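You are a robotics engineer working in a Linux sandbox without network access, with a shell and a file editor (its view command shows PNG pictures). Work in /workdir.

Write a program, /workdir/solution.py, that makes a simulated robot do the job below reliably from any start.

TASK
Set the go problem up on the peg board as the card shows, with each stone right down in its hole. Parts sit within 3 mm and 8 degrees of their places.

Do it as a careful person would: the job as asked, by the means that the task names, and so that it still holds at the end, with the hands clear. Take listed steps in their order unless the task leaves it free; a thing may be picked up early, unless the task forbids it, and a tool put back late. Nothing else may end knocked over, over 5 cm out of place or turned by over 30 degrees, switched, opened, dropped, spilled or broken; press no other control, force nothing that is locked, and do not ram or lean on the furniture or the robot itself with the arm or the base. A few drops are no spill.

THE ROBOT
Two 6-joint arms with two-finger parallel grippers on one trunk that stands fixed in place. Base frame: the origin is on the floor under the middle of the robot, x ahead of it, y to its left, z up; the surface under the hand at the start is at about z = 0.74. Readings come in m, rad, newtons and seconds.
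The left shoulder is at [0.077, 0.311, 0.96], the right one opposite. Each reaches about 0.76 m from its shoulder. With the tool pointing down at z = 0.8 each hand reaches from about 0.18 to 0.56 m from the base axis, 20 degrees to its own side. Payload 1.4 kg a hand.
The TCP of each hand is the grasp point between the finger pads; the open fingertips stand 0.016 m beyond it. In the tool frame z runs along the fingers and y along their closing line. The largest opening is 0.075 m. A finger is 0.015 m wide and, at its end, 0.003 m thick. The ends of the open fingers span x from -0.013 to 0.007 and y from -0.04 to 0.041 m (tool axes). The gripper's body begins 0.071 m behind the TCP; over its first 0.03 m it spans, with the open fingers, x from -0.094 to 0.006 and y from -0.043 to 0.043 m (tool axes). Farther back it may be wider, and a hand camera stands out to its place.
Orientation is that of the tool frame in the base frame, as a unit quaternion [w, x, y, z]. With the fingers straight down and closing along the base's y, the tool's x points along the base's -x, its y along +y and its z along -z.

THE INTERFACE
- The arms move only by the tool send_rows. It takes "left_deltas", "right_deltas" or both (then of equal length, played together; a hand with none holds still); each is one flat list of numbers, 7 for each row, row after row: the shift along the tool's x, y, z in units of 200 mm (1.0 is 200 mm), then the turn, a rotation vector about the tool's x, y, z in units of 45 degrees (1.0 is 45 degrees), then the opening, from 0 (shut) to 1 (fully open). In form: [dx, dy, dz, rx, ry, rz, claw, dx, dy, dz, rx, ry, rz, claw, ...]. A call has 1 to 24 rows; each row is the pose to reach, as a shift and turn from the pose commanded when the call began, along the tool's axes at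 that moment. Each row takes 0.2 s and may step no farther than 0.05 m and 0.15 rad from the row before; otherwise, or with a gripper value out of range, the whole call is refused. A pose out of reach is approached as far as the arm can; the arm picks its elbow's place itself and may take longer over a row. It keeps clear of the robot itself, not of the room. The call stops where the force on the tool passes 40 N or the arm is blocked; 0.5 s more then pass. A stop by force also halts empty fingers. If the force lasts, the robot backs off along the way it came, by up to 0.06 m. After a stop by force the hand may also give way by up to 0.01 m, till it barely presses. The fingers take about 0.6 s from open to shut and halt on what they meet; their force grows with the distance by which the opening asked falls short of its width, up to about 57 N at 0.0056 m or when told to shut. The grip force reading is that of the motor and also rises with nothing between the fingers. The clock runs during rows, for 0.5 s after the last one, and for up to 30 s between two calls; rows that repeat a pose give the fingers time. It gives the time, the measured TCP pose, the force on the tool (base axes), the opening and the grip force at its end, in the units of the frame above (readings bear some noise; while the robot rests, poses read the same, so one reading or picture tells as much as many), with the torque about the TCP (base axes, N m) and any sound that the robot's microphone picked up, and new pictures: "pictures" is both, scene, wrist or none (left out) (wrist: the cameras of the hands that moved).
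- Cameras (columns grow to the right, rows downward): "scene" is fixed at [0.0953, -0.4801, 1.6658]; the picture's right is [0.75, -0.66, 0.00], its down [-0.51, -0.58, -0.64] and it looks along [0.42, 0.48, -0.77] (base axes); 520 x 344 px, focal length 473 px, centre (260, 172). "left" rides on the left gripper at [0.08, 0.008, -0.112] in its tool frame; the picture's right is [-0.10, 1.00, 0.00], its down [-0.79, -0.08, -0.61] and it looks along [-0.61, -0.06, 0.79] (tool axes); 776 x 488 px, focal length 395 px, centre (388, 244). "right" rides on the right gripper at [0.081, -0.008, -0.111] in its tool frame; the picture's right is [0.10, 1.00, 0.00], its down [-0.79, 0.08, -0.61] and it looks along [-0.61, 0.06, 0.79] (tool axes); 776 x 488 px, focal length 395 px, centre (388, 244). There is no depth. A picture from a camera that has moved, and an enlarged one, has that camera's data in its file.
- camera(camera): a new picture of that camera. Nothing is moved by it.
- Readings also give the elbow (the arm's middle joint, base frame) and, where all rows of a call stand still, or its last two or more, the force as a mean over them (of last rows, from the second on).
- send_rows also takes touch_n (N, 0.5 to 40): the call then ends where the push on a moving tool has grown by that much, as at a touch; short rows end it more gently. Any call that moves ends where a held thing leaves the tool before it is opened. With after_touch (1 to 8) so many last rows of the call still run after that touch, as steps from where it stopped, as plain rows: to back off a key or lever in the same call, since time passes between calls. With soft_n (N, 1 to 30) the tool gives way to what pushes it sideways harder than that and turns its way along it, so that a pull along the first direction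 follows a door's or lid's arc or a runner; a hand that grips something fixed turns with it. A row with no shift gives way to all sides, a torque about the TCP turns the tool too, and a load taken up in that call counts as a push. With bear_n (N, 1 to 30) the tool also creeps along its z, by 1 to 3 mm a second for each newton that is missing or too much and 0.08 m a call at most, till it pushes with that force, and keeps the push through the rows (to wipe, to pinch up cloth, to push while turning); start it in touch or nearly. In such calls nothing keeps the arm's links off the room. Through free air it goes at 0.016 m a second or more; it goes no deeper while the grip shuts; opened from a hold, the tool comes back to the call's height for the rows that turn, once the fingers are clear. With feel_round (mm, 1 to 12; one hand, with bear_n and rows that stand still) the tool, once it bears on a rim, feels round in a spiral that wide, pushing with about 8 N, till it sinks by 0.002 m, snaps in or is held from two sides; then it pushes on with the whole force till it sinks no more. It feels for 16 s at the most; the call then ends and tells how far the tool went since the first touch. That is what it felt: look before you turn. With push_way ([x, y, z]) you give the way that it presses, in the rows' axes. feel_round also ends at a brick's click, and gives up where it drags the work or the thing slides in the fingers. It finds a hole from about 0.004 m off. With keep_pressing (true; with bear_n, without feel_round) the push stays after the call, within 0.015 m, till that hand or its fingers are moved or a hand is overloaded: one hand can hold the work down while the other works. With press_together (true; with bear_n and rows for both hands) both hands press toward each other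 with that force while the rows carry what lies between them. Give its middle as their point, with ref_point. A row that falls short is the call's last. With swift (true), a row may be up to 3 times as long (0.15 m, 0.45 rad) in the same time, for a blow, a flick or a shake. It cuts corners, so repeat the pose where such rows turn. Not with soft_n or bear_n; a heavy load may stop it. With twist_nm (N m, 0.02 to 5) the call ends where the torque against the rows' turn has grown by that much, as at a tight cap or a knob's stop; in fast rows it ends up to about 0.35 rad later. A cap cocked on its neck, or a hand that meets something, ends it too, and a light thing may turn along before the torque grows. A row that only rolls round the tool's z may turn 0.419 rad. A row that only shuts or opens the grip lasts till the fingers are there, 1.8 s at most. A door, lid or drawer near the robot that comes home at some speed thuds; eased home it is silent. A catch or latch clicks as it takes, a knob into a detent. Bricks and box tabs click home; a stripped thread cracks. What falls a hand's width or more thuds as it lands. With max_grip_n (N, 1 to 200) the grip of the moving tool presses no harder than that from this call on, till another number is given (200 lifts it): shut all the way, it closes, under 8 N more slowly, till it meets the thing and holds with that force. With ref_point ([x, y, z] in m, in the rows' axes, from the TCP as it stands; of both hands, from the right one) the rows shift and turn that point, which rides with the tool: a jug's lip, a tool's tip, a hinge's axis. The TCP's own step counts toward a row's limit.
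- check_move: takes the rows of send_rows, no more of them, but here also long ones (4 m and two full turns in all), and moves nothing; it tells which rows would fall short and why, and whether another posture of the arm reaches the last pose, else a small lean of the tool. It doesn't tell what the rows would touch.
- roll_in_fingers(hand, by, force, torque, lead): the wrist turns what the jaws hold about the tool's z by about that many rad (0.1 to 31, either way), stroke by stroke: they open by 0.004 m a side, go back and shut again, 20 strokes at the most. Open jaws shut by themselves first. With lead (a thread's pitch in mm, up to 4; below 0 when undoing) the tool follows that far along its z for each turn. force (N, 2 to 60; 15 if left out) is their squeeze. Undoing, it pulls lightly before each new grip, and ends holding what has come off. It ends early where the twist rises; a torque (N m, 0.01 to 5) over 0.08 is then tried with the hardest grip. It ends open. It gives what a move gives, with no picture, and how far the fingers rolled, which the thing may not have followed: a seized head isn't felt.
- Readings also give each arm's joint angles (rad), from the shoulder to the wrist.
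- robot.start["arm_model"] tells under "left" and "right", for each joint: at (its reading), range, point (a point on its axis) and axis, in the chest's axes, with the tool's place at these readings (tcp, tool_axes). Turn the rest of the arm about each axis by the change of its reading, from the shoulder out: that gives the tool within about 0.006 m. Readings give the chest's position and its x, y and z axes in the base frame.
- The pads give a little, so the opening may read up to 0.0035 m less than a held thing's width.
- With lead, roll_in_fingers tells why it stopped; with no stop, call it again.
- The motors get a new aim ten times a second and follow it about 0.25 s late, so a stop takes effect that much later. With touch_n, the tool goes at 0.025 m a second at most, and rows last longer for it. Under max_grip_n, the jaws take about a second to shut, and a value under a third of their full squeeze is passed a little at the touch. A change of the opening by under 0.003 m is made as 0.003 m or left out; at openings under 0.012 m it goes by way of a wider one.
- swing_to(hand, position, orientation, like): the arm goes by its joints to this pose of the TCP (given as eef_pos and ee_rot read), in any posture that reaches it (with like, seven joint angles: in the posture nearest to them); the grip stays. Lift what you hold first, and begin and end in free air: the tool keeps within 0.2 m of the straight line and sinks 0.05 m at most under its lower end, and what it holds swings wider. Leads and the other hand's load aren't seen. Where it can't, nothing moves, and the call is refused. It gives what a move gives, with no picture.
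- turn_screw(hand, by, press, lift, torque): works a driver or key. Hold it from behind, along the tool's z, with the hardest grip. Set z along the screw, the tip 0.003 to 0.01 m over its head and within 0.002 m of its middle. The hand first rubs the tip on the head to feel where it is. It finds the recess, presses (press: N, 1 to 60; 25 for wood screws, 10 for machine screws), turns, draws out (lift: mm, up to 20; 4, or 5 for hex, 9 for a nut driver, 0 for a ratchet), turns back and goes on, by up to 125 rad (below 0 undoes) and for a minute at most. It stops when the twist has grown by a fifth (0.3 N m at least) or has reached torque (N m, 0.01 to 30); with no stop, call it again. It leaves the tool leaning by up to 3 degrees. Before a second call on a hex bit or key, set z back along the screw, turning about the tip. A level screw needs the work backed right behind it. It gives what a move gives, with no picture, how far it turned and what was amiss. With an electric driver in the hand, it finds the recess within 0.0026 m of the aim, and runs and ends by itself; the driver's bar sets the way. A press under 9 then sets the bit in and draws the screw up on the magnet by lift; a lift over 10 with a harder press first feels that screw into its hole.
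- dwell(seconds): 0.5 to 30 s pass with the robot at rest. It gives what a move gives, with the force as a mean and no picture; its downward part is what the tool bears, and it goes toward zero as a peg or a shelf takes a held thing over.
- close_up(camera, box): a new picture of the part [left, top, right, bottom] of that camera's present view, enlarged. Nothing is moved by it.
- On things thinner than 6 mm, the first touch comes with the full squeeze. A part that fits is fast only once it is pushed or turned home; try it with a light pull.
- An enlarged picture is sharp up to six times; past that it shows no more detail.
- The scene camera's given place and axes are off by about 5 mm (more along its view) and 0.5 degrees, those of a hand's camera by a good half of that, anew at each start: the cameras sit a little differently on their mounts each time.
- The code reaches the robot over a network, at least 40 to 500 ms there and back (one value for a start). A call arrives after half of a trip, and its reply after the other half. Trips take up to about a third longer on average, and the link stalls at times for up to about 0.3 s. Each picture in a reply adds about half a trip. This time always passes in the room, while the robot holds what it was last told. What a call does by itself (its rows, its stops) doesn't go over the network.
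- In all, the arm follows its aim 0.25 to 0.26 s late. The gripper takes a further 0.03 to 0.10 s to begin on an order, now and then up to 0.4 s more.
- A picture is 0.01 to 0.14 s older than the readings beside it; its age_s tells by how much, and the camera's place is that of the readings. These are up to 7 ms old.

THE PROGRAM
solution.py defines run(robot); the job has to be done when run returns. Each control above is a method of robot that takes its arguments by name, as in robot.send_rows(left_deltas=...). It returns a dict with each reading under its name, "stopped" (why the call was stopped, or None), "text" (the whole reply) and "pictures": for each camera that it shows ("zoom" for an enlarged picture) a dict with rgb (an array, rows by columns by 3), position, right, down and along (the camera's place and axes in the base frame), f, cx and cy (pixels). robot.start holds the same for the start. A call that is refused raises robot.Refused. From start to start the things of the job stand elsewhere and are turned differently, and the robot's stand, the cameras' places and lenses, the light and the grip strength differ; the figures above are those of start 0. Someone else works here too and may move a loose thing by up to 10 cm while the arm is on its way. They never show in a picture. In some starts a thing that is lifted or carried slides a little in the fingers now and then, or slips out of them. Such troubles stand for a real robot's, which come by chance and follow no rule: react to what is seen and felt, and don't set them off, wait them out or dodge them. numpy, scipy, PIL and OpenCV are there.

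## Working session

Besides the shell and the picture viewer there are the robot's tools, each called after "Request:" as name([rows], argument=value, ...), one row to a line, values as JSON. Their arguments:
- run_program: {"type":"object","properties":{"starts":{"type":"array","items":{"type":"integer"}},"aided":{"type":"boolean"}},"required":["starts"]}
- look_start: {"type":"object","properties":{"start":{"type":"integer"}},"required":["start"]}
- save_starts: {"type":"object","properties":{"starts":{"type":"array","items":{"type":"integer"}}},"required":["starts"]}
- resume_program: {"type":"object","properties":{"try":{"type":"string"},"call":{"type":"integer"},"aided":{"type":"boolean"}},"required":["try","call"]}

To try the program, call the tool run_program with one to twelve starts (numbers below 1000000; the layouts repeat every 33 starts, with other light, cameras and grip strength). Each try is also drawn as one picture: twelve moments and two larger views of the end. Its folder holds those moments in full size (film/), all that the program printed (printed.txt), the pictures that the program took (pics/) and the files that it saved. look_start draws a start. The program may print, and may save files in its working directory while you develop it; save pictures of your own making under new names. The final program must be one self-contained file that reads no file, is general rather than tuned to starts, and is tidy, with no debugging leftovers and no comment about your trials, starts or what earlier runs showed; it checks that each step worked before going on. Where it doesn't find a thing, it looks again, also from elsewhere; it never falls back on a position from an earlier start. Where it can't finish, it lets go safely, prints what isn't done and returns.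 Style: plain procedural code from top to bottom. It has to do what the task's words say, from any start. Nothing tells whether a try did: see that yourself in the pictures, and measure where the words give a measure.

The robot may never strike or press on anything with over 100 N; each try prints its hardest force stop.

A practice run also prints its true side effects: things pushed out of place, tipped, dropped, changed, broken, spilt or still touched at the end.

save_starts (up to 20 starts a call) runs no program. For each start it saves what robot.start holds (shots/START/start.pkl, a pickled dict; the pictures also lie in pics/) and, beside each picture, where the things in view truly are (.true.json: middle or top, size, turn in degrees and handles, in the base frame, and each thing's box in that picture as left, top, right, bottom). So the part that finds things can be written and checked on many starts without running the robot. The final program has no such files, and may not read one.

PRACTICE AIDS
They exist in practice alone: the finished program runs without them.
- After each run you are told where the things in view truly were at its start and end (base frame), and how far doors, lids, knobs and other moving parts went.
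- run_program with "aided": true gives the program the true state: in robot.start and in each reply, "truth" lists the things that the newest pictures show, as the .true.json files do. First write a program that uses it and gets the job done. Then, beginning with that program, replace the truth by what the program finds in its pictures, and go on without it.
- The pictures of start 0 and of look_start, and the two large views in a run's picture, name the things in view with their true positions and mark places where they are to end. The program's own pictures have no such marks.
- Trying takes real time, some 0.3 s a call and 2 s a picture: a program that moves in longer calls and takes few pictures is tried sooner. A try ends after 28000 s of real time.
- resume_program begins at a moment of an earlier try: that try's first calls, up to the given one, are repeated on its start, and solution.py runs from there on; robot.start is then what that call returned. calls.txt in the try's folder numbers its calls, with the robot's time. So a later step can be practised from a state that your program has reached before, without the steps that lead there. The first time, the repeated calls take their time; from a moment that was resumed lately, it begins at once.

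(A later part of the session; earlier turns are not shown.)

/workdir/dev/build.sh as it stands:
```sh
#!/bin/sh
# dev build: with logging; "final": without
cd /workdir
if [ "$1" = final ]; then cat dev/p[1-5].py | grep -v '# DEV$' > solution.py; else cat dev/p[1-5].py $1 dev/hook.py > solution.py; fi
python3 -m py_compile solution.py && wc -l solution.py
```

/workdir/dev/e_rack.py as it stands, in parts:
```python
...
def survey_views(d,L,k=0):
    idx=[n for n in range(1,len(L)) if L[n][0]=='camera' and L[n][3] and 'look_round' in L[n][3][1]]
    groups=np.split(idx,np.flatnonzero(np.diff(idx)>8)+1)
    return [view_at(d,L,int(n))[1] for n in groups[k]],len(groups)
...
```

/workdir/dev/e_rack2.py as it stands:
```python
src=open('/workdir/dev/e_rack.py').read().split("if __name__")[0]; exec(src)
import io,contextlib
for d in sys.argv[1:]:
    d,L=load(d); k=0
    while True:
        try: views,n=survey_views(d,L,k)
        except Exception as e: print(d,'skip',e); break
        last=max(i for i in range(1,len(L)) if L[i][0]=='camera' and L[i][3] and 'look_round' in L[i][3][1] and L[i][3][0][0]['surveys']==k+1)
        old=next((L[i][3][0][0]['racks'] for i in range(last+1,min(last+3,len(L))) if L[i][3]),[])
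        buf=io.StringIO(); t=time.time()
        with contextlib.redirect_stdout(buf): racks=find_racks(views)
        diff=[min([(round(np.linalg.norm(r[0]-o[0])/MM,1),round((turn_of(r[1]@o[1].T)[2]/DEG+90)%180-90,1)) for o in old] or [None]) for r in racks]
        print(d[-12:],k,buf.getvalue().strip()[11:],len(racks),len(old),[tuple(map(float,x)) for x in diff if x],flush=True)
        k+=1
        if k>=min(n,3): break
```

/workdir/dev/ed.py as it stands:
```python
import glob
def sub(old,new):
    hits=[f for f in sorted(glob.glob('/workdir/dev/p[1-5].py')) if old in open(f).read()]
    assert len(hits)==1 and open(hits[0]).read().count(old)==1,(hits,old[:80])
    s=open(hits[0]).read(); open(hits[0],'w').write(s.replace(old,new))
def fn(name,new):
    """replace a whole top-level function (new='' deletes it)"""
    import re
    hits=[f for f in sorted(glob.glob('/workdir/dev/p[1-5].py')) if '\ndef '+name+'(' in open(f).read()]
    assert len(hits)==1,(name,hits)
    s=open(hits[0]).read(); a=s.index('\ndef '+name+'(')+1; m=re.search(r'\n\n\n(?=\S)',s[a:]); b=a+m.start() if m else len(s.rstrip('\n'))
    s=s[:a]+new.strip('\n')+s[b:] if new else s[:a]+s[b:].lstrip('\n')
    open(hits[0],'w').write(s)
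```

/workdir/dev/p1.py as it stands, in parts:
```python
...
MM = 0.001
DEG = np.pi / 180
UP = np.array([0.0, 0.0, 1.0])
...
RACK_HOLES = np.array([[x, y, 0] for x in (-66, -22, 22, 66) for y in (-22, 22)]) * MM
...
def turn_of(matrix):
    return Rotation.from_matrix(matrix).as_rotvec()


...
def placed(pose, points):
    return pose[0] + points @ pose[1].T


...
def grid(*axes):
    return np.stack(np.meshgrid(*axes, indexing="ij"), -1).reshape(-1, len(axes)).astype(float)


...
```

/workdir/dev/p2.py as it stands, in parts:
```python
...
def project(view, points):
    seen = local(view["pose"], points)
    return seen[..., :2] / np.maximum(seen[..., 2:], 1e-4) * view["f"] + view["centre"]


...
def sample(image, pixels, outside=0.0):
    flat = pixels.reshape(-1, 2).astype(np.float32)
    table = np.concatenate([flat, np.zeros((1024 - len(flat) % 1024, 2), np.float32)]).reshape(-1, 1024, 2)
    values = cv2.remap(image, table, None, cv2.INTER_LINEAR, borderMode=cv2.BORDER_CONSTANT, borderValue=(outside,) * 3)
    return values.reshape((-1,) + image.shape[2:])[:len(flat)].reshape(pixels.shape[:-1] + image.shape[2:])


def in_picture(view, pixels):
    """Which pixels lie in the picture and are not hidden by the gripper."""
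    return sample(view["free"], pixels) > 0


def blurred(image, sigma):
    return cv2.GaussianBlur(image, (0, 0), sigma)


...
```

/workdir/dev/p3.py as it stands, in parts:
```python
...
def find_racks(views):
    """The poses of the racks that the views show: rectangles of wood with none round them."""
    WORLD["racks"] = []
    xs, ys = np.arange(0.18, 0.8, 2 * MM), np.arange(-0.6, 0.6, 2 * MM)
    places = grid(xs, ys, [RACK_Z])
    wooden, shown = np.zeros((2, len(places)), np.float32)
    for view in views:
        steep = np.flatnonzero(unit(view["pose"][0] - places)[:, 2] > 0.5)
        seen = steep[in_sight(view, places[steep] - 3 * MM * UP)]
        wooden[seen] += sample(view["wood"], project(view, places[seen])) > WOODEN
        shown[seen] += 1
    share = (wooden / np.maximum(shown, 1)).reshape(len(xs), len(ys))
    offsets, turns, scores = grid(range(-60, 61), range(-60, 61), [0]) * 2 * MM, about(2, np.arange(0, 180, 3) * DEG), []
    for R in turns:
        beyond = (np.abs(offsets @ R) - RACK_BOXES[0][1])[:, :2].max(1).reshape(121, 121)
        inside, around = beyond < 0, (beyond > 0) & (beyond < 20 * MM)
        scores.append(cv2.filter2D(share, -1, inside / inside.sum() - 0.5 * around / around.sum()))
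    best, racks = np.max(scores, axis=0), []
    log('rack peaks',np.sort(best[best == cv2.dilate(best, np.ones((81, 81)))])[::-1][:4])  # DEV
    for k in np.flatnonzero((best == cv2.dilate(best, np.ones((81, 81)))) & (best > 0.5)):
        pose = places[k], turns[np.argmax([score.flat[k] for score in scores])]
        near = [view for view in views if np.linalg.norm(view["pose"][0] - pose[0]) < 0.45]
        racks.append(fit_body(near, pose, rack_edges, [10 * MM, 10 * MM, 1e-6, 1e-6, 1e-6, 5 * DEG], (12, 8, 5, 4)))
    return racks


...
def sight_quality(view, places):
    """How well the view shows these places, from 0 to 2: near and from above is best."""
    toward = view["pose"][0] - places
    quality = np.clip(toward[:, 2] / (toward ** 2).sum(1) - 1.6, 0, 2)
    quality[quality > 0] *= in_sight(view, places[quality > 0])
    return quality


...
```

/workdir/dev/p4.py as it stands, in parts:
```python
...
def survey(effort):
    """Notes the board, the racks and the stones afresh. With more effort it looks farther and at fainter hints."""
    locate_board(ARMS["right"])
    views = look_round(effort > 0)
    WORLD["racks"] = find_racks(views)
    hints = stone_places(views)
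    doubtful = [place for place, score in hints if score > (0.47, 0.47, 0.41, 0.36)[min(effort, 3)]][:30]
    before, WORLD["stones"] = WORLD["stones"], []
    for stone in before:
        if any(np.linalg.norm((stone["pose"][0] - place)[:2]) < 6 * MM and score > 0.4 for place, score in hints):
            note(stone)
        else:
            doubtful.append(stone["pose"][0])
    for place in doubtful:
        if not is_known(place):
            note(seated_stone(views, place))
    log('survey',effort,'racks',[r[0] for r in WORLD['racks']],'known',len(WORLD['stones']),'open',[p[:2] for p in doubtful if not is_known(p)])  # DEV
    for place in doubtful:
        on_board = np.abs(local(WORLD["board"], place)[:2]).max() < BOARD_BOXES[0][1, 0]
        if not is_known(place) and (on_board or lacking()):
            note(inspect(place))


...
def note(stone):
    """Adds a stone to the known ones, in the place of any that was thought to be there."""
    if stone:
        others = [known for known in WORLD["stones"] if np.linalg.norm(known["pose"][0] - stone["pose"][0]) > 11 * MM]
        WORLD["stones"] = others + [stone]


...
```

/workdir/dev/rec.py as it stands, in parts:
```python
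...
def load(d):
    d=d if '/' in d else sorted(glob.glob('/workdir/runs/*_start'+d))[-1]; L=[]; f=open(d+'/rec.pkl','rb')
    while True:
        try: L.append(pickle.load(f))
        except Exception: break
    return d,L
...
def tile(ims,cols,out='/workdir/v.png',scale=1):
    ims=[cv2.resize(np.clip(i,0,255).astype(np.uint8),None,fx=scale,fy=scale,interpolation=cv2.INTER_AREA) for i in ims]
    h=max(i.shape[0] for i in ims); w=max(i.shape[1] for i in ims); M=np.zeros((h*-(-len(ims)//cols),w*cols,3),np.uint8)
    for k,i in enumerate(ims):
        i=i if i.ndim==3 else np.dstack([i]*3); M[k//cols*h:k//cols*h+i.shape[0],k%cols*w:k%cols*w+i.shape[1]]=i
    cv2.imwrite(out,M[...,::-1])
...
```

```bash
cd /workdir; cat dev/p2.py; ls runs | tail -40; df -h /workdir
```

```text
# ---------------------------------------------------------------------------------------------- pictures

def project(view, points):
    seen = local(view["pose"], points)
    return seen[..., :2] / np.maximum(seen[..., 2:], 1e-4) * view["f"] + view["centre"]


def rays(view, pixels):
    return np.concatenate([(pixels - view["centre"]) / view["f"], np.ones(pixels.shape[:-1] + (1,))], -1) @ view["pose"][1].T


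def at_height(view, pixels, z):
    eye, ray = view["pose"][0], rays(view, pixels)
    return eye + ray * (z - eye[2]) / ray[..., 2:]


def shifted(view, by):
    return dict(view, pose=(view["pose"][0] + by, view["pose"][1]))


def sample(image, pixels, outside=0.0):
    flat = pixels.reshape(-1, 2).astype(np.float32)
    table = np.concatenate([flat, np.zeros((1024 - len(flat) % 1024, 2), np.float32)]).reshape(-1, 1024, 2)
    values = cv2.remap(image, table, None, cv2.INTER_LINEAR, borderMode=cv2.BORDER_CONSTANT, borderValue=(outside,) * 3)
    return values.reshape((-1,) + image.shape[2:])[:len(flat)].reshape(pixels.shape[:-1] + image.shape[2:])


def in_picture(view, pixels):
    """Which pixels lie in the picture and are not hidden by the gripper."""
    return sample(view["free"], pixels) > 0


def blurred(image, sigma):
    return cv2.GaussianBlur(image, (0, 0), sigma)


def woodness(rgb):
    return (rgb[..., 0] - rgb[..., 2]) / (rgb[..., 0] + rgb[..., 2] + 12)


def finger_piece(sections, side, gap):
    return np.array([(x, side * (gap / 2 + y), s[0]) for s in sections for x in s[1:3] for y in s[3:5]])


def paint_hull(mask, view, points, value, grow=0):
    """Fills the picture of a convex body, as far as it lies before the camera."""
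    seen = local(view["pose"], points)
    front, back = seen[seen[:, 2] > 0.01], seen[seen[:, 2] <= 0.01]
    cuts = [a + (b - a) * (a[2] - 0.01) / (a[2] - b[2]) for a in front for b in back]
    if len(front):
        pixels = project(view, placed(view["pose"], np.array([*front, *cuts])))
        hull = cv2.convexHull(np.round(np.clip(pixels, -30000, 30000)).astype(np.int32))
        cv2.fillConvexPoly(mask, hull, value)
        cv2.polylines(mask, [hull], True, value, 1 + 2 * int(grow))


def free_mask(arm, lens, shape, gap):
    """Which pixels of the hand's camera the gripper leaves free."""
    own, free = dict(lens, pose=arm["mount"]), np.ones(shape, np.uint8)
    doubt = 0.4 * MM if arm["fingertips"] is not None else 7 * MM
    for side in (-1, 1):
        for k in range(len(FINGER) - 1):
            paint_hull(free, own, finger_piece(FINGER[k:k + 2], side, gap), 0, (doubt + k * 0.3 * MM) * own["f"] / 0.14)
    half = max(gap / 2 + 0.033, 0.056)
    paint_hull(free, own, grid([-0.09, 0.006], [-half, half], [-0.1, -0.056]), 0, (doubt + 2 * MM) * own["f"] / 0.09)
    return free


def lens_of(picture):
    return {"f": picture["f"], "centre": np.array([picture["cx"], picture["cy"]]) - 0.5}


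def new_view(arm, picture, pose):
    """A picture with its camera's true pose."""
    rgb = picture["rgb"] * arm["balance"]
    return dict(lens_of(picture), pose=pose, rgb=picture["rgb"], balance=arm["balance"], light=np.log(rgb.mean(2) + 8),
                wood=woodness(blurred(rgb, 0.8)), free=free_mask(arm, lens_of(picture), rgb.shape[:2], arm["gap"]))


def apart(a, b, point):
    """Whether two poses of the board differ by more than the arms' errors, at a point near it."""
    return np.linalg.norm(placed(a, local(b, point)) - point) > 12 * MM or np.linalg.norm(turn_of(a[1].T @ b[1])) > 3 * DEG


def look(arm):
    """A picture of the hand's camera. Where it shows the board in its known place, that gives the camera's pose."""
    picture = arm["robot"].camera(camera=arm["name"])["pictures"][arm["name"]]
    view = new_view(arm, picture, compose(hand_pose(arm), arm["mount"]))
    view.update(on_board=camera_on_board(view), exact=False)
    if view["on_board"] is not None:
        view["board"] = compose(view["pose"], inverse(view["on_board"]))
        if WORLD["calibrated"] and not apart(view["board"], WORLD["board"], placed(view["pose"], 0.15 * UP)):
            view.update(pose=compose(WORLD["board"], view["on_board"]), exact=True)
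    return view


def close_up(arm, view, point, width):
    """An enlarged picture of the place round a point, about so wide there."""
    rows, columns = view["light"].shape
    half = np.clip(width * view["f"] / local(view["pose"], point)[2], columns / 6, columns) / 2 * np.array([1, rows / columns])
    middle = np.clip(project(view, point), half, [columns, rows] - half)
    box = [int(edge) for edge in (*(middle - half), *(middle + half))]
    picture = arm["robot"].close_up(camera=arm["name"], box=box)["pictures"]["zoom"]
    return dict(new_view(arm, picture, view["pose"]), exact=view["exact"])


def tool_in(arm, view):
    return compose(view["pose"], inverse(arm["mount"]))


# ------------------------------------------------------------------------------------ fitting to pictures

def pose_step(view, pose, points, normals, offsets, weights):
    """Normal equations for a shift and turn of a body whose points are to move by offsets along picture normals."""
    seen = local(view["pose"], points)
    pull = np.c_[normals, -(normals * seen[:, :2]).sum(1) / seen[:, 2]] * view["f"] / seen[:, 2:] @ view["pose"][1].T
    J = np.c_[pull, np.cross(points - pose[0], pull)]
    return J.T @ (J * weights[:, None]), J.T @ (offsets * weights)


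def fit_body(views, pose, measure, spread, reaches, axes=np.eye(3), expected=None):
    """Moves a rigid body till its outline lies on the pictures' edges.

    measure(view, pose, reach) gives points, picture normals, the offsets to the edges found and their weights.
    spread tells how far the shift and turn along the given axes may well differ from the expected pose.
    """
    expected = expected or pose
    frame = np.kron(np.eye(2), axes)
    prior = frame @ np.diag(np.asarray(spread, float) ** -2) @ frame.T
    for reach in reaches:
        A, b = prior.copy(), prior @ np.r_[expected[0] - pose[0], turn_of(expected[1] @ pose[1].T)]
        found = [measure(view, pose, reach) for view in views]
        step = np.zeros(6)
        for softness in (1.0, 0.4, 0.25):
            moved = pose[0] + step[:3], turn(step[3:]) @ pose[1]
            sums = [A, b]
            for view, (points, normals, offsets, weights) in zip(views, found):
                left = offsets - ((project(view, placed(moved, local(pose, points))) - project(view, points)) * normals).sum(1)
                terms = pose_step(view, pose, points, normals, offsets, weights / (1 + (left / (softness * reach)) ** 2) ** 2)
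                sums = [sums[0] + terms[0], sums[1] + terms[1]]
            step = np.linalg.solve(*sums)
        pose = pose[0] + step[:3], turn(step[3:]) @ pose[1]
    return pose


def strongest(response, reach):
    """Where rows of responses, sampled from -reach to reach, peak (nearer peaks preferred), and how high."""
    where = np.linspace(-reach, reach, response.shape[1])
    k = 1 + (response * np.exp(-0.5 * (where / reach) ** 2))[:, 1:-1].argmax(1)
    a, b, c = (response[np.arange(len(k)), k + i] for i in (-1, 0, 1))
    fraction = np.clip(0.5 * (a - c) / np.minimum(a - 2 * b + c, -1e-9), -1, 1)
    return where[k] + fraction * (where[1] - where[0]), np.maximum(b, 0)


def across(image, pixels, normals, reach, span=1.0):
    """How much the image grows along the normals, at places from -reach to reach."""
    line = pixels[:, None] + normals[:, None] * np.linspace(-reach, reach, 2 * int(reach) + 5)[:, None]
    return sample(image, line + span * normals[:, None]) - sample(image, line - span * normals[:, None])


def hull_outline(view, corners, spacing):
    """Points along the outline of a convex body, with their outward normals in the picture."""
    pixels = project(view, corners)
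    ring = cv2.convexHull(pixels.astype(np.float32), returnPoints=False).ravel()
    points, normals = [], []
    for i, j in zip(ring, np.roll(ring, -1)):
        count = int(np.linalg.norm(corners[j] - corners[i]) / spacing) + 1
        points.append(corners[i] + (corners[j] - corners[i]) * ((np.arange(count) + 0.5) / count)[:, None])
        normal = unit((pixels[j] - pixels[i])[::-1] * [1, -1])
        normals.append(np.tile(normal * np.sign(normal @ (pixels[i] - pixels.mean(0))), (count, 1)))
    return np.concatenate(points), np.concatenate(normals)


# --------------------------------------------------------------------------------------------- the board

def dark_spots(view):
    """Dark spots of a hole's size on wood, as places in the board's plane, the clearest first."""
    xs, ys = np.arange(0.2, 0.85, MM), np.arange(-0.5, 0.5, MM)
    places = grid(xs, ys, [BOARD_Z]).reshape(len(xs), len(ys), 3)
    pixels = project(view, places)
    light = sample(view["light"], pixels, float(view["light"].mean()))
    on_wood = cv2.blur((sample(view["wood"], pixels) > WOODEN).astype(np.float32), (21, 21)) > 0.5
    depth = blurred(light, 7) - blurred(light, 3)
    peaks = (depth == cv2.dilate(depth, np.ones((11, 11)))) & (depth > 0.07) & on_wood & in_picture(view, pixels)
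    peaks &= depth > 0.3 * np.median(np.sort(np.r_[0, depth[peaks]])[-15:])
    return places[peaks][np.argsort(-depth[peaks]), :2]


def largest_lattice(spots, headings):
    """The largest set of spots on a square lattice of the board's pitch: their lattice numbers and indices."""
    tree, nodes = cKDTree(spots), grid(range(-8, 10), range(-8, 10))
    best = np.zeros((0, 2)), np.zeros(0, int)
    for heading, seed in grid(headings, range(min(len(spots), 50))):
        numbers = grid([0, 1], [0, 1])
        miss, index = tree.query(spots[int(seed)] + PITCH * numbers @ about(2, heading)[:2, :2].T)
        if seed in best[1] or miss.max() > 0.4 * PITCH:
            continue
        for reach in (2, 3, 4, 5, 7, 10):
            H = None
            if len(numbers) >= 9 and np.ptp(numbers, axis=0).min() >= 2:
                H = cv2.findHomography(numbers, spots[index])[0]
            if H is None:
                H = np.r_[np.linalg.lstsq(np.c_[numbers, np.ones(len(index))], spots[index], rcond=None)[0].T, [[0, 0, 1]]]
            near = nodes[np.abs(nodes - 0.5).max(1) < reach]
            miss, index = tree.query(cv2.perspectiveTransform(near[None], H)[0])
            numbers, index = near[miss < 3.5 * MM], index[miss < 3.5 * MM]
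            if len(index) < 4:
                break
        if len(index) > max(len(best[1]), 3):
            steps = np.linalg.lstsq(np.c_[numbers, np.ones(len(index))], spots[index], rcond=None)[0][:2]
            if np.abs(np.log(np.linalg.svd(steps)[1] / PITCH + 1e-9)).max() < 0.3:
                best = numbers, index
    return best


def fit_camera(view, points, pixels):
    """The view with its camera moved so that the points show at the pixels, and the misses that remain."""
    def moved(x):
        return dict(view, pose=(view["pose"][0] + x[:3], turn(x[3:]) @ view["pose"][1]))
    fit = least_squares(lambda x: (project(moved(x), points) - pixels).ravel(), np.zeros(6), loss="soft_l1", f_scale=0.3)
    return moved(fit.x), np.linalg.norm(fit.fun.reshape(-1, 2), axis=1)


def ring_centres(view, nodes):
    """The centres of the printed rings near the nodes, and which of them show whole."""
    angles = (np.arange(4)[:, None] * 90 + [22, 37, 53, 68]).ravel() * DEG
    spokes = np.c_[np.cos(angles), np.sin(angles), 0 * angles]
    radii = RING_RADIUS + np.arange(-1.6, 4.3, 0.2) * MM
    light = np.exp(sample(view["light"], project(view, nodes[:, None, None] + spokes[:, None] * radii[:, None])))
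    outside = light[..., -5:].mean(-1)
    steps = np.maximum(np.diff(light), 0) ** 2 + 1e-9
    edges = (steps * (radii[1:] + radii[:-1]) / 2).sum(-1) / steps.sum(-1)
    A = np.c_[spokes[:, :2], np.ones(len(spokes))]
    circles = edges @ np.linalg.pinv(A).T
    whole = ((edges - circles @ A.T).std(1) < 0.4 * MM) & (outside.min(1) > 0.55 * outside.max(1))
    whole &= ((light.min(-1) / outside).max(1) < 0.85) & (np.abs(circles[:, 2] - RING_RADIUS) < 0.9 * MM)
    return nodes + np.c_[circles[:, :2], np.zeros(len(nodes))], whole


def camera_on_board(view):
    """The camera's pose in the board's frame (origin in the middle hole, x along the numbers), or None."""
    board = WORLD["board"]
    spots = dark_spots(view)
    if len(spots) < 10:
        return None
    heading = 0.0 if board is None else np.arctan2(board[1][1, 0], board[1][0, 0])
    numbers, index = largest_lattice(spots, heading + np.array([0, 25, -25]) * DEG)
    if len(index) < 10:
        return None
    nodes, spots = np.c_[numbers * PITCH, np.zeros(len(index))], np.c_[spots[index], np.full(len(index), BOARD_Z)]
    seen = fit_camera(shifted(view, (nodes - spots).mean(0)), nodes, project(view, spots))[0]
    nodes = grid(range(-10, 11), range(-10, 11), [0]) * PITCH
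    eye = seen["pose"][0]
    visible = (eye[2] / ((nodes - eye) ** 2).sum(1) > 1.3) & in_picture(view, project(seen, nodes))
    for _ in range(2):
        centres, whole = ring_centres(seen, nodes)
        whole &= visible
        if whole.sum() < 6 or np.linalg.svd(nodes[whole] - nodes[whole].mean(0))[1][1] < PITCH:
            return None
        seen, misses = fit_camera(seen, nodes[whole], project(seen, centres[whole]))
    if np.median(misses) > 0.5:
        return None
    # Which 9 by 9 nodes are the board: those that take in all the holes, with nothing but wood between and round them.
    cells = project(seen, nodes + [PITCH / 2, PITCH / 2, 0])
    bare = (sample(view["wood"], cells) < WOODEN) & in_picture(view, cells)
    holes, gaps = (cv2.filter2D(mask.reshape(21, 21) * 1.0, -1, np.ones((size, size)), borderType=cv2.BORDER_CONSTANT).ravel()
                   for mask, size in ((whole, 9), (bare, 10)))
    score = 5 * holes - gaps
    second, first = np.argsort(score)[-2:]
    if board is not None:
        known = np.linalg.norm(nodes - placed(seen["pose"], local(view["pose"], board[0])), axis=1).argmin()
        if score[known] > score[first] - 2.5:
            return seen["pose"][0] - nodes[known], seen["pose"][1]
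    return (seen["pose"][0] - nodes[first], seen["pose"][1]) if score[first] > score[second] + 2.5 else None


def move_board(seen):
    """Takes the board to be where it was seen, with the stones in its holes."""
    WORLD["board"] = np.r_[seen[0][:2], BOARD_Z], about(2, np.arctan2(seen[1][1, 0], seen[1][0, 0]))
    for stone in WORLD["stones"]:
        if stone["hole"]:
            stone["pose"] = hole_place(stone["hole"]) + SEATED * UP, np.eye(3)


def hole_place(hole):
    """The mouth of the hole (column, row), both counted from 0 at A1."""
    return placed(WORLD["board"], np.array([hole[1] - 4, 4 - hole[0], 0]) * PITCH)


def hole_name(hole):
    return "ABCDEFGHJ"[hole[0]] + str(hole[1] + 1)


# ------------------------------------------------------------------------------------------- calibration

def balance_colours(arm, view):
    """Sets the camera's colour gains so that the board shows in its own colour."""
    pixels = project(dict(view, pose=view["on_board"]), grid(np.arange(-3.5, 4), np.arange(-3.5, 4), [0]) * PITCH)
    colours = sample(view["rgb"], pixels[in_picture(view, pixels)]) + 1.0
    arm["balance"] = (BOARD_COLOUR / np.median(colours / colours[:, 1:2], axis=0)).astype(np.float32)


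def fit_arms():
    """Fits the board's pose and each arm's joints, stand and camera mount to all sightings. Returns the worst misfit."""
    arms = [arm for arm in ARMS.values() if arm["sightings"]]
    for arm in arms:
        arm["lag"] = np.mean([read - aim for aim, read, _ in arm["sightings"]], axis=0)
    spread = np.r_[np.array([1.5, 1, 1, 3, 3, 3]) * DEG, np.array([1, 1, 4]) * MM, [1.5 * DEG] * 2,
                   [4 * MM] * 3, [0.35 * DEG] * 3]

    def misfit(x):
        WORLD["board"] = board = np.array([x[0], x[1], BOARD_Z]), about(2, x[2])
        misses, priors = [], [x[3:]]
        for arm, errors in zip(arms, x[3:].reshape(len(arms), -1) * spread):
            arm["joint_error"], arm["stand"] = errors[:6], (arm["base"] + errors[6:9], turn([*errors[9:11], 0]))
            arm["mount"] = mount = arm["given_mount"][0] + errors[11:14], turn(errors[14:]) @ arm["given_mount"][1]
            for _, read, on_board in arm["sightings"]:
                model, seen = compose(true_pose(arm, read - arm["lag"]), mount), compose(board, on_board)
                misses += [(model[0] - seen[0]) / MM, turn_of(model[1] @ seen[1].T) / (0.2 * DEG)]
            if arm["fingertips"] is not None:
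                priors.append((placed(mount, arm["fingertips"]) - FINGER[0, 0] * UP) / (0.05 * MM))
        return np.concatenate(priors + misses)

    start = np.r_[WORLD["board"][0][:2], turn_of(WORLD["board"][1])[2], np.zeros(len(arms) * len(spread))]
    misses = misfit(least_squares(misfit, start, x_scale="jac").x)
    return np.abs(misses).max()


def find_fingertips(arm, view):
    """Finds the point between the open fingertips in the camera's frame."""
    tool = tool_in(arm, view)
    tips = placed(tool, FINGER[0, 0] * UP)
    zoom = close_up(arm, view, tips, 0.11)
    image = blurred(zoom["light"], 1.2)

    def measure(view, pose, reach):
        outlines = [hull_outline(view, placed(pose, finger_piece(FINGER[:4], side, arm["gap"]) - FINGER[0, 0] * UP), 0.3 * MM)
                    for side in (-1, 1)]
        points, normals = (np.concatenate(part) for part in zip(*outlines))
        near_tip = local(pose, points)[:, 2] > -15 * MM
        points, normals = points[near_tip], normals[near_tip]
        offsets, contrast = strongest(across(image, project(view, points), normals, reach), reach)
        return points, normals, offsets, np.minimum(contrast / 0.15, 1)

    pose = fit_body([zoom], (tips, tool[1]), measure, [5 * MM] * 3 + [0.1 * DEG] * 3, (30, 20, 12, 8, 5, 4))
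    _, _, offsets, weights = measure(zoom, pose, 5)
    if np.mean(weights * (np.abs(offsets) < 2.5)) > 0.6:
        arm["fingertips"] = local(zoom["pose"], pose[0])
017_start153
017_start154
017_start155
017_start156
017_start157
017_start166
017_start169
017_start174
018_start158
018_start159
018_start160
018_start161
018_start162
018_start163
018_start164
018_start180
018_start183
018_start187
019_start180
021_start198
021_start203
021_start207
021_start210
021_start213
021_start217
021_start220
021_start225
021_start229
021_start230
022_start232
022_start233
022_start234
022_start235
022_start237
022_start238
022_start239
022_start241
022_start242
022_start244
023_start233
Filesystem      Size  Used Avail Use% Mounted on
/dev/vda        252G   14G   68G  18% /
```

```bash
cd /workdir; cat > dev/e_rack3.py <<'EOF'
src=open('/workdir/dev/e_rack.py').read().split("if __name__")[0]; exec(src)
d,L=load(sys.argv[1]); k=int(sys.argv[2]); views,n=survey_views(d,L,k)
last=max(i for i in range(1,len(L)) if L[i][0]=='camera' and L[i][3] and 'look_round' in L[i][3][1] and L[i][3][0][0]['surveys']==k+1)
old=next((L[i][3][0][0]['racks'] for i in range(last+1,min(last+3,len(L))) if L[i][3]),[])
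racks=find_racks(views)
print('old',[(r[0],turn_of(r[1])[2]/DEG) for r in old]); print('new',[(r[0],turn_of(r[1])[2]/DEG) for r in racks])
ims=[]
for r in racks:
    for v in sorted(views,key=lambda v:np.linalg.norm(v['pose'][0][:2]-r[0][:2]))[:8]:
        if not in_picture(v,project(v,r[0][None]))[0]: continue
        im=v['rgb'].copy()
        for rr,c in [(o,(0,0,255)) for o in old]+[(o,(255,0,0)) for o in racks]:
            for p in project(v,placed(rr,RACK_HOLES)): cv2.circle(im,(int(p[0]),int(p[1])),3,c,-1)
            P=project(v,placed(rr,np.array([[-88,-44,0],[88,-44,0],[88,44,0],[-88,44,0]])*MM)); cv2.polylines(im,[P.astype(np.int32)],True,c,1)
        ims.append(im)
        if len(ims)%2==0: break
tile(ims,2)
EOF
python3 dev/e_rack3.py runs/021_start220 1
```

```text
rack peaks [0.848 0.845 0.323 0.223]
old [(array([ 0.556, -0.149,  0.761]), np.float64(5.825419836417721)), (array([0.554, 0.321, 0.761]), np.float64(178.9133738907437))]
new [(array([0.554, 0.33 , 0.761]), np.float64(-0.12980408614393524)), (array([ 0.556, -0.149,  0.761]), np.float64(5.8175603628122605))]
```

View /workdir/v.png

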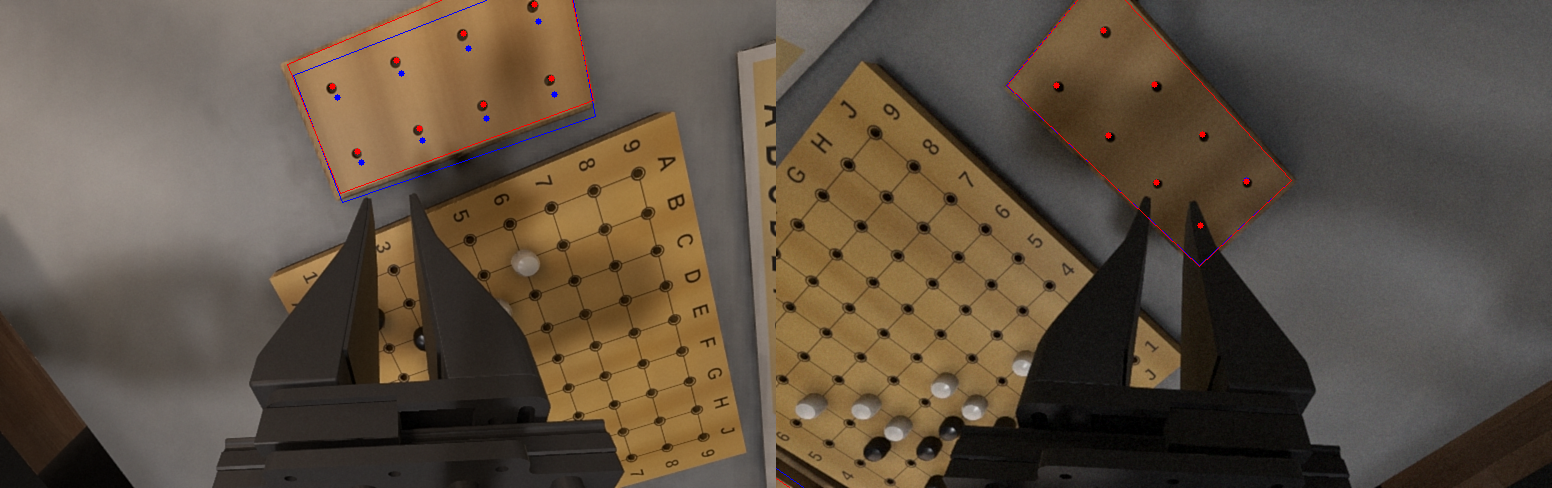

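```bash
cd /workdir; python3 dev/e_rack3.py runs/023_start233 2
```

```text
rack peaks [0.83  0.75  0.403 0.384]
old [(array([0.553, 0.182, 0.761]), np.float64(178.07606933301207)), (array([ 0.568, -0.318,  0.761]), np.float64(17.73911212517145))]
new [(array([0.554, 0.191, 0.761]), np.float64(-1.773696613878412)), (array([ 0.568, -0.318,  0.761]), np.float64(17.747689010319842))]
```

View /workdir/v.png

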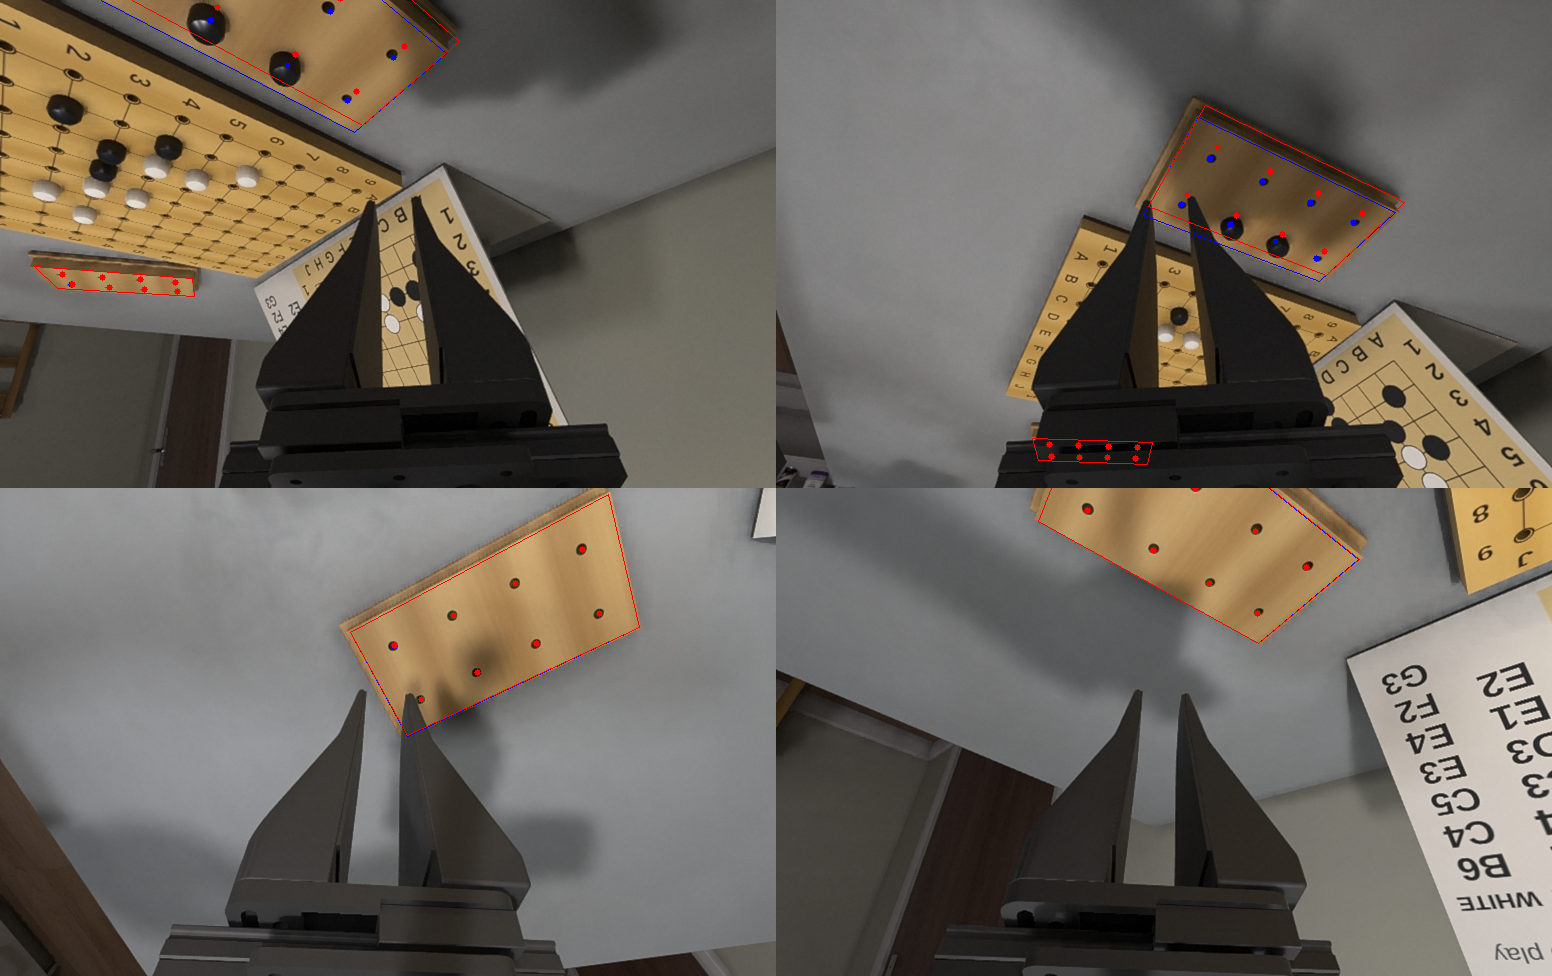

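```bash
cd /workdir; cat > dev/e_rack4.py <<'EOF'
src=open('/workdir/dev/e_rack.py').read().split("if __name__")[0]; exec(src)
import io,contextlib
def hole_shift(views,rack):
    sh=grid(np.arange(-14,14.1,.5),np.arange(-14,14.1,.5),[0])*MM; tot=np.zeros(len(sh)); n=0
    for v in views:
        if 'dog' not in v: v['dog']=np.clip(blurred(v['light'],6)-blurred(v['light'],2),0,.4)
        for h in placed(rack,RACK_HOLES):
            if sight_quality(v,h[None]+.002*UP)[0]>0.3: tot+=sample(v['dog'],project(v,h+sh)); n+=1
    return sh[tot.argmax()][:2]/MM,n
_fit=fit_body; starts=[]
def fit_body(views,pose,*a,**k): starts.append((views,pose)); return pose
for d in sys.argv[1:]:
    d,L=load(d); k=0
    while True:
        try: views,n=survey_views(d,L,k)
        except Exception as e: print(d,'skip',e); break
        starts.clear(); buf=io.StringIO()
        with contextlib.redirect_stdout(buf): find_racks(views)
        for near,pose in starts:
            out=[]
            for sched in ((12,8,5,4),(24,16,10,6,4),(30,22,16,10,6,4)):
                r=_fit(near,pose,rack_edges,[10*MM,10*MM,1e-6,1e-6,1e-6,5*DEG],sched); s,m=hole_shift(views,r); out.append('%4.1f'%np.linalg.norm(s))
            print(d[-12:],k,buf.getvalue().strip()[11:],pose[0][:2],'start %.1f'%np.linalg.norm(hole_shift(views,pose)[0]),out,m,flush=True)
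        k+=1
        if k>=min(n,4): break
EOF
(python3 dev/e_rack4.py runs/021_start198 runs/021_start203 runs/021_start207 runs/021_start210 runs/021_start213 runs/023_start233 > /tmp/a.txt 2>&1 &  python3 dev/e_rack4.py runs/021_start217 runs/021_start220 runs/021_start225 runs/021_start229 runs/021_start230 > /tmp/b.txt 2>&1; wait); cat /tmp/a.txt /tmp/b.txt
```

```text
021_start198 0 [0.8   0.742 0.365 0.353] [ 0.518 -0.244] start 1.1 [' 1.1', ' 1.1', ' 1.1'] 27
021_start198 0 [0.8   0.742 0.365 0.353] [0.552 0.262] start 5.6 [' 7.6', ' 7.6', ' 7.5'] 35
021_start198 1 [0.859 0.833 0.34  0.336] [ 0.518 -0.248] start 5.6 [' 1.1', ' 1.6', ' 1.8'] 32
021_start198 1 [0.859 0.833 0.34  0.336] [0.55  0.258] start 3.5 [' 1.0', ' 1.0', ' 1.0'] 36
021_start203 0 [0.809 0.774 0.368 0.367] [0.498 0.25 ] start 5.6 [' 6.7', ' 6.7', ' 6.7'] 28
021_start203 0 [0.809 0.774 0.368 0.367] [ 0.522 -0.26 ] start 10.5 [' 9.7', ' 9.7', ' 9.7'] 32
021_start203 1 [0.862 0.851 0.358 0.339] [0.498 0.252] start 0.5 [' 1.1', ' 1.1', ' 1.1'] 31
021_start203 1 [0.862 0.851 0.358 0.339] [ 0.522 -0.26 ] start 1.8 [' 1.8', ' 1.1', ' 1.1'] 30
021_start207 0 [0.774 0.761 0.358 0.351] [0.51  0.236] start 7.2 [' 6.5', ' 6.5', ' 6.5'] 38
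021_start207 0 [0.774 0.761 0.358 0.351] [ 0.52  -0.258] start 3.0 [' 1.0', ' 1.0', ' 1.0'] 22
021_start207 1 [0.854 0.828 0.353 0.353] [0.51  0.234] start 1.4 [' 0.5', ' 0.5', ' 0.5'] 24
021_start207 1 [0.854 0.828 0.353 0.353] [ 0.52 -0.26] start 6.2 [' 0.5', ' 0.7', ' 0.5'] 28
021_start210 0 [0.815 0.762 0.342 0.328] [ 0.484 -0.262] start 9.3 ['10.3', '10.3', '10.3'] 39
021_start210 0 [0.815 0.762 0.342 0.328] [0.508 0.226] start 2.5 [' 2.0', ' 2.0', ' 2.0'] 31
021_start210 1 [0.865 0.826 0.351 0.35 ] [ 0.484 -0.26 ] start 1.4 [' 1.1', ' 1.1', ' 1.1'] 47
021_start210 1 [0.865 0.826 0.351 0.35 ] [0.508 0.228] start 1.8 [' 0.0', ' 1.1', ' 1.1'] 24
021_start213 0 [0.802 0.773 0.372 0.   ] [ 0.528 -0.226] start 4.0 [' 1.4', ' 1.4', ' 1.4'] 31
021_start213 0 [0.802 0.773 0.372 0.   ] [0.542 0.262] start 1.8 [' 2.5', ' 2.5', ' 2.5'] 32
021_start213 1 [0.861 0.85  0.336 0.326] [ 0.532 -0.232] start 6.1 [' 1.8', ' 1.8', ' 1.8'] 32
021_start213 1 [0.861 0.85  0.336 0.326] [0.542 0.264] start 1.1 [' 1.1', ' 1.1', ' 1.1'] 27
023_start233 0 [0.746 0.725 0.391 0.391] [0.55  0.186] start 6.3 [' 6.3', ' 6.3', ' 6.3'] 44
023_start233 0 [0.746 0.725 0.391 0.391] [ 0.562 -0.32 ] start 2.5 [' 2.5', ' 2.5', ' 2.5'] 34
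023_start233 1 [0.789 0.768 0.361 0.353] [0.55  0.182] start 5.6 [' 5.6', ' 5.6', ' 5.6'] 33
023_start233 1 [0.789 0.768 0.361 0.353] [ 0.562 -0.324] start 10.0 ['10.1', ' 9.9', ' 9.9'] 24
023_start233 2 [0.83  0.75  0.403 0.384] [0.548 0.196] start 14.2 [' 8.6', ' 1.8', ' 1.8'] 36
023_start233 2 [0.83  0.75  0.403 0.384] [ 0.564 -0.318] start 2.5 [' 1.4', ' 1.4', ' 1.4'] 35
023_start233 3 [0.809 0.807 0.4   0.362] [0.552 0.182] start 0.5 [' 0.7', ' 0.7', ' 0.7'] 39
023_start233 3 [0.809 0.807 0.4   0.362] [ 0.566 -0.318] start 1.4 [' 0.7', ' 0.7', ' 0.7'] 35
021_start217 0 [0.769 0.761 0.389 0.375] [0.51 0.24] start 4.3 [' 6.5', ' 6.5', ' 6.5'] 28
021_start217 0 [0.769 0.761 0.389 0.375] [ 0.512 -0.276] start 2.5 [' 1.8', ' 1.8', ' 1.8'] 19
021_start217 1 [0.787 0.784 0.357 0.344] [0.51 0.24] start 6.5 [' 6.2', ' 6.2', ' 6.2'] 25
021_start217 1 [0.787 0.784 0.357 0.344] [ 0.512 -0.278] start 2.5 [' 2.5', ' 2.5', ' 2.5'] 27
021_start217 2 [0.758 0.745 0.383 0.37 ] [0.51  0.244] start 6.8 [' 6.5', ' 6.5', ' 6.5'] 42
021_start217 2 [0.758 0.745 0.383 0.37 ] [ 0.512 -0.274] start 0.7 [' 0.0', ' 0.0', ' 0.0'] 29
021_start217 3 [0.851 0.851 0.392 0.379] [0.508 0.24 ] start 2.7 [' 1.4', ' 1.8', ' 1.8'] 35
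021_start217 3 [0.851 0.851 0.392 0.379] [ 0.51  -0.274] start 3.6 [' 1.0', ' 1.1', ' 1.1'] 35
021_start220 0 [0.807 0.681 0.368 0.364] [0.552 0.328] start 2.7 [' 5.5', ' 5.5', ' 5.5'] 33
021_start220 0 [0.807 0.681 0.368 0.364] [ 0.556 -0.148] start 8.2 [' 8.1', ' 8.1', ' 8.1'] 41
021_start220 1 [0.848 0.845 0.323 0.223] [0.552 0.33 ] start 1.5 [' 0.0', ' 0.0', ' 0.0'] 21
021_start220 1 [0.848 0.845 0.323 0.223] [ 0.554 -0.15 ] start 2.5 [' 1.5', ' 1.5', ' 1.5'] 39
021_start225 0 [0.855 0.726 0.313 0.295] [0.518 0.292] start 1.1 [' 2.5', ' 2.5', ' 2.5'] 22
021_start225 0 [0.855 0.726 0.313 0.295] [ 0.542 -0.184] start 1.0 [' 1.5', ' 1.5', ' 1.5'] 38
021_start225 1 [0.886 0.856 0.315 0.31 ] [0.518 0.29 ] start 1.1 [' 1.0', ' 1.0', ' 1.0'] 34
021_start225 1 [0.886 0.856 0.315 0.31 ] [ 0.54  -0.188] start 5.2 [' 3.6', ' 3.6', ' 2.5'] 35
021_start229 0 [0.754 0.712 0.519 0.001] [0.57  0.254] start 1.5 [' 7.5', ' 7.5', ' 7.5'] 38
021_start229 0 [0.754 0.712 0.519 0.001] [ 0.574 -0.232] start 1.6 ['10.3', '10.3', '10.3'] 33
021_start229 0 [0.754 0.712 0.519 0.001] [0.8   0.102] start 16.6 ['19.8', '19.8', '19.8'] 0
021_start229 1 [0.827 0.817 0.533 0.533] [0.568 0.25 ] start 2.1 [' 0.5', ' 0.5', ' 0.5'] 27
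021_start229 1 [0.827 0.817 0.533 0.533] [ 0.574 -0.23 ] start 0.5 [' 1.4', ' 1.4', ' 1.4'] 26
021_start229 1 [0.827 0.817 0.533 0.533] [ 0.8   -0.008] start 19.8 ['19.8', '19.8', '19.8'] 0
021_start229 1 [0.827 0.817 0.533 0.533] [0.8   0.104] start 19.8 ['19.8', '19.8', '19.8'] 0
021_start230 0 [0.788 0.767 0.335 0.324] [ 0.518 -0.218] start 1.0 [' 1.6', ' 1.6', ' 1.6'] 34
021_start230 0 [0.788 0.767 0.335 0.324] [0.54  0.266] start 6.5 [' 2.1', ' 2.1', ' 2.1'] 25
021_start230 1 [0.857 0.832 0.363 0.357] [ 0.516 -0.218] start 2.0 [' 1.4', ' 1.6', ' 1.6'] 28
021_start230 1 [0.857 0.832 0.363 0.357] [0.542 0.262] start 0.5 [' 1.4', ' 1.4', ' 1.4'] 30
```

```bash
cd /workdir; python3 - <<'EOF'
exec(open('/workdir/dev/ed.py').read())
sub("""        scores.append(cv2.filter2D(share, -1, inside / inside.sum() - 0.5 * around / around.sum()))""",
"""        template = inside / inside.sum() - 0.5 * around / around.sum()
        scores.append(cv2.filter2D(share, -1, template, borderType=cv2.BORDER_CONSTANT))""")
sub("(best > 0.5)","(best > 0.55)")
sub("5 * DEG], (12, 8, 5, 4)))","5 * DEG], (24, 16, 10, 6, 4)))")
sub('''    """Notes the board, the racks and the stones afresh. With more effort it looks farther and at fainter hints."""''',
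'''    """Notes the board, the racks and the stones afresh.

    With more effort it looks farther, heeds fainter hints and keeps nothing that it knew of stones off the board.
    """''')
sub("""        if any(np.linalg.norm((stone["pose"][0] - place)[:2]) < 6 * MM and score > 0.4 for place, score in hints):
            note(stone)""",
"""        shows = any(np.linalg.norm((stone["pose"][0] - place)[:2]) < 6 * MM and score > 0.4 for place, score in hints)
        if shows and (stone["hole"] or effort == 0):
            note(stone)""")
EOF
sh dev/build.sh; awk 'length>130' dev/p*.py | grep -v DEV
(python3 dev/e_rack2.py runs/021_start229 runs/021_start220 runs/021_start225 > /tmp/a.txt 2>&1 &  python3 dev/e_rack2.py runs/023_start233 runs/021_start213 > /tmp/b.txt 2>&1; wait); cat /tmp/a.txt /tmp/b.txt
```

```text
1842 solution.py
021_start229 0 [0.754 0.712 0.336 0.   ] 2 2 [(0.1, -0.0), (0.0, -0.0)]
021_start229 1 [0.827 0.817 0.353 0.345] 2 2 [(0.1, 0.0), (0.0, 0.0)]
021_start220 0 [0.807 0.681 0.368 0.367] 2 2 [(0.0, 0.0), (0.0, 0.0)]
021_start220 1 [0.848 0.845 0.324 0.114] 2 2 [(8.6, 1.0), (0.0, -0.0)]
021_start225 0 [0.855 0.726 0.313 0.154] 2 2 [(0.0, -0.0), (0.0, 0.0)]
021_start225 1 [0.886 0.856 0.315 0.31 ] 2 2 [(0.0, -0.0), (0.0, 0.0)]
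023_start233 0 [0.746 0.725 0.391 0.391] 2 1 [(501.1, -19.6), (0.0, -0.0)]
023_start233 1 [0.789 0.768 0.366 0.357] 2 2 [(0.0, -0.0), (0.0, 0.0)]
023_start233 2 [0.83  0.75  0.403 0.387] 2 2 [(0.0, -0.0), (0.1, -0.0)]
021_start213 0 [0.802 0.773 0.372 0.   ] 2 2 [(0.0, 0.0), (0.0, 0.0)]
021_start213 1 [0.861 0.85  0.336 0.326] 2 2 [(0.1, -0.0), (0.0, 0.0)]
```

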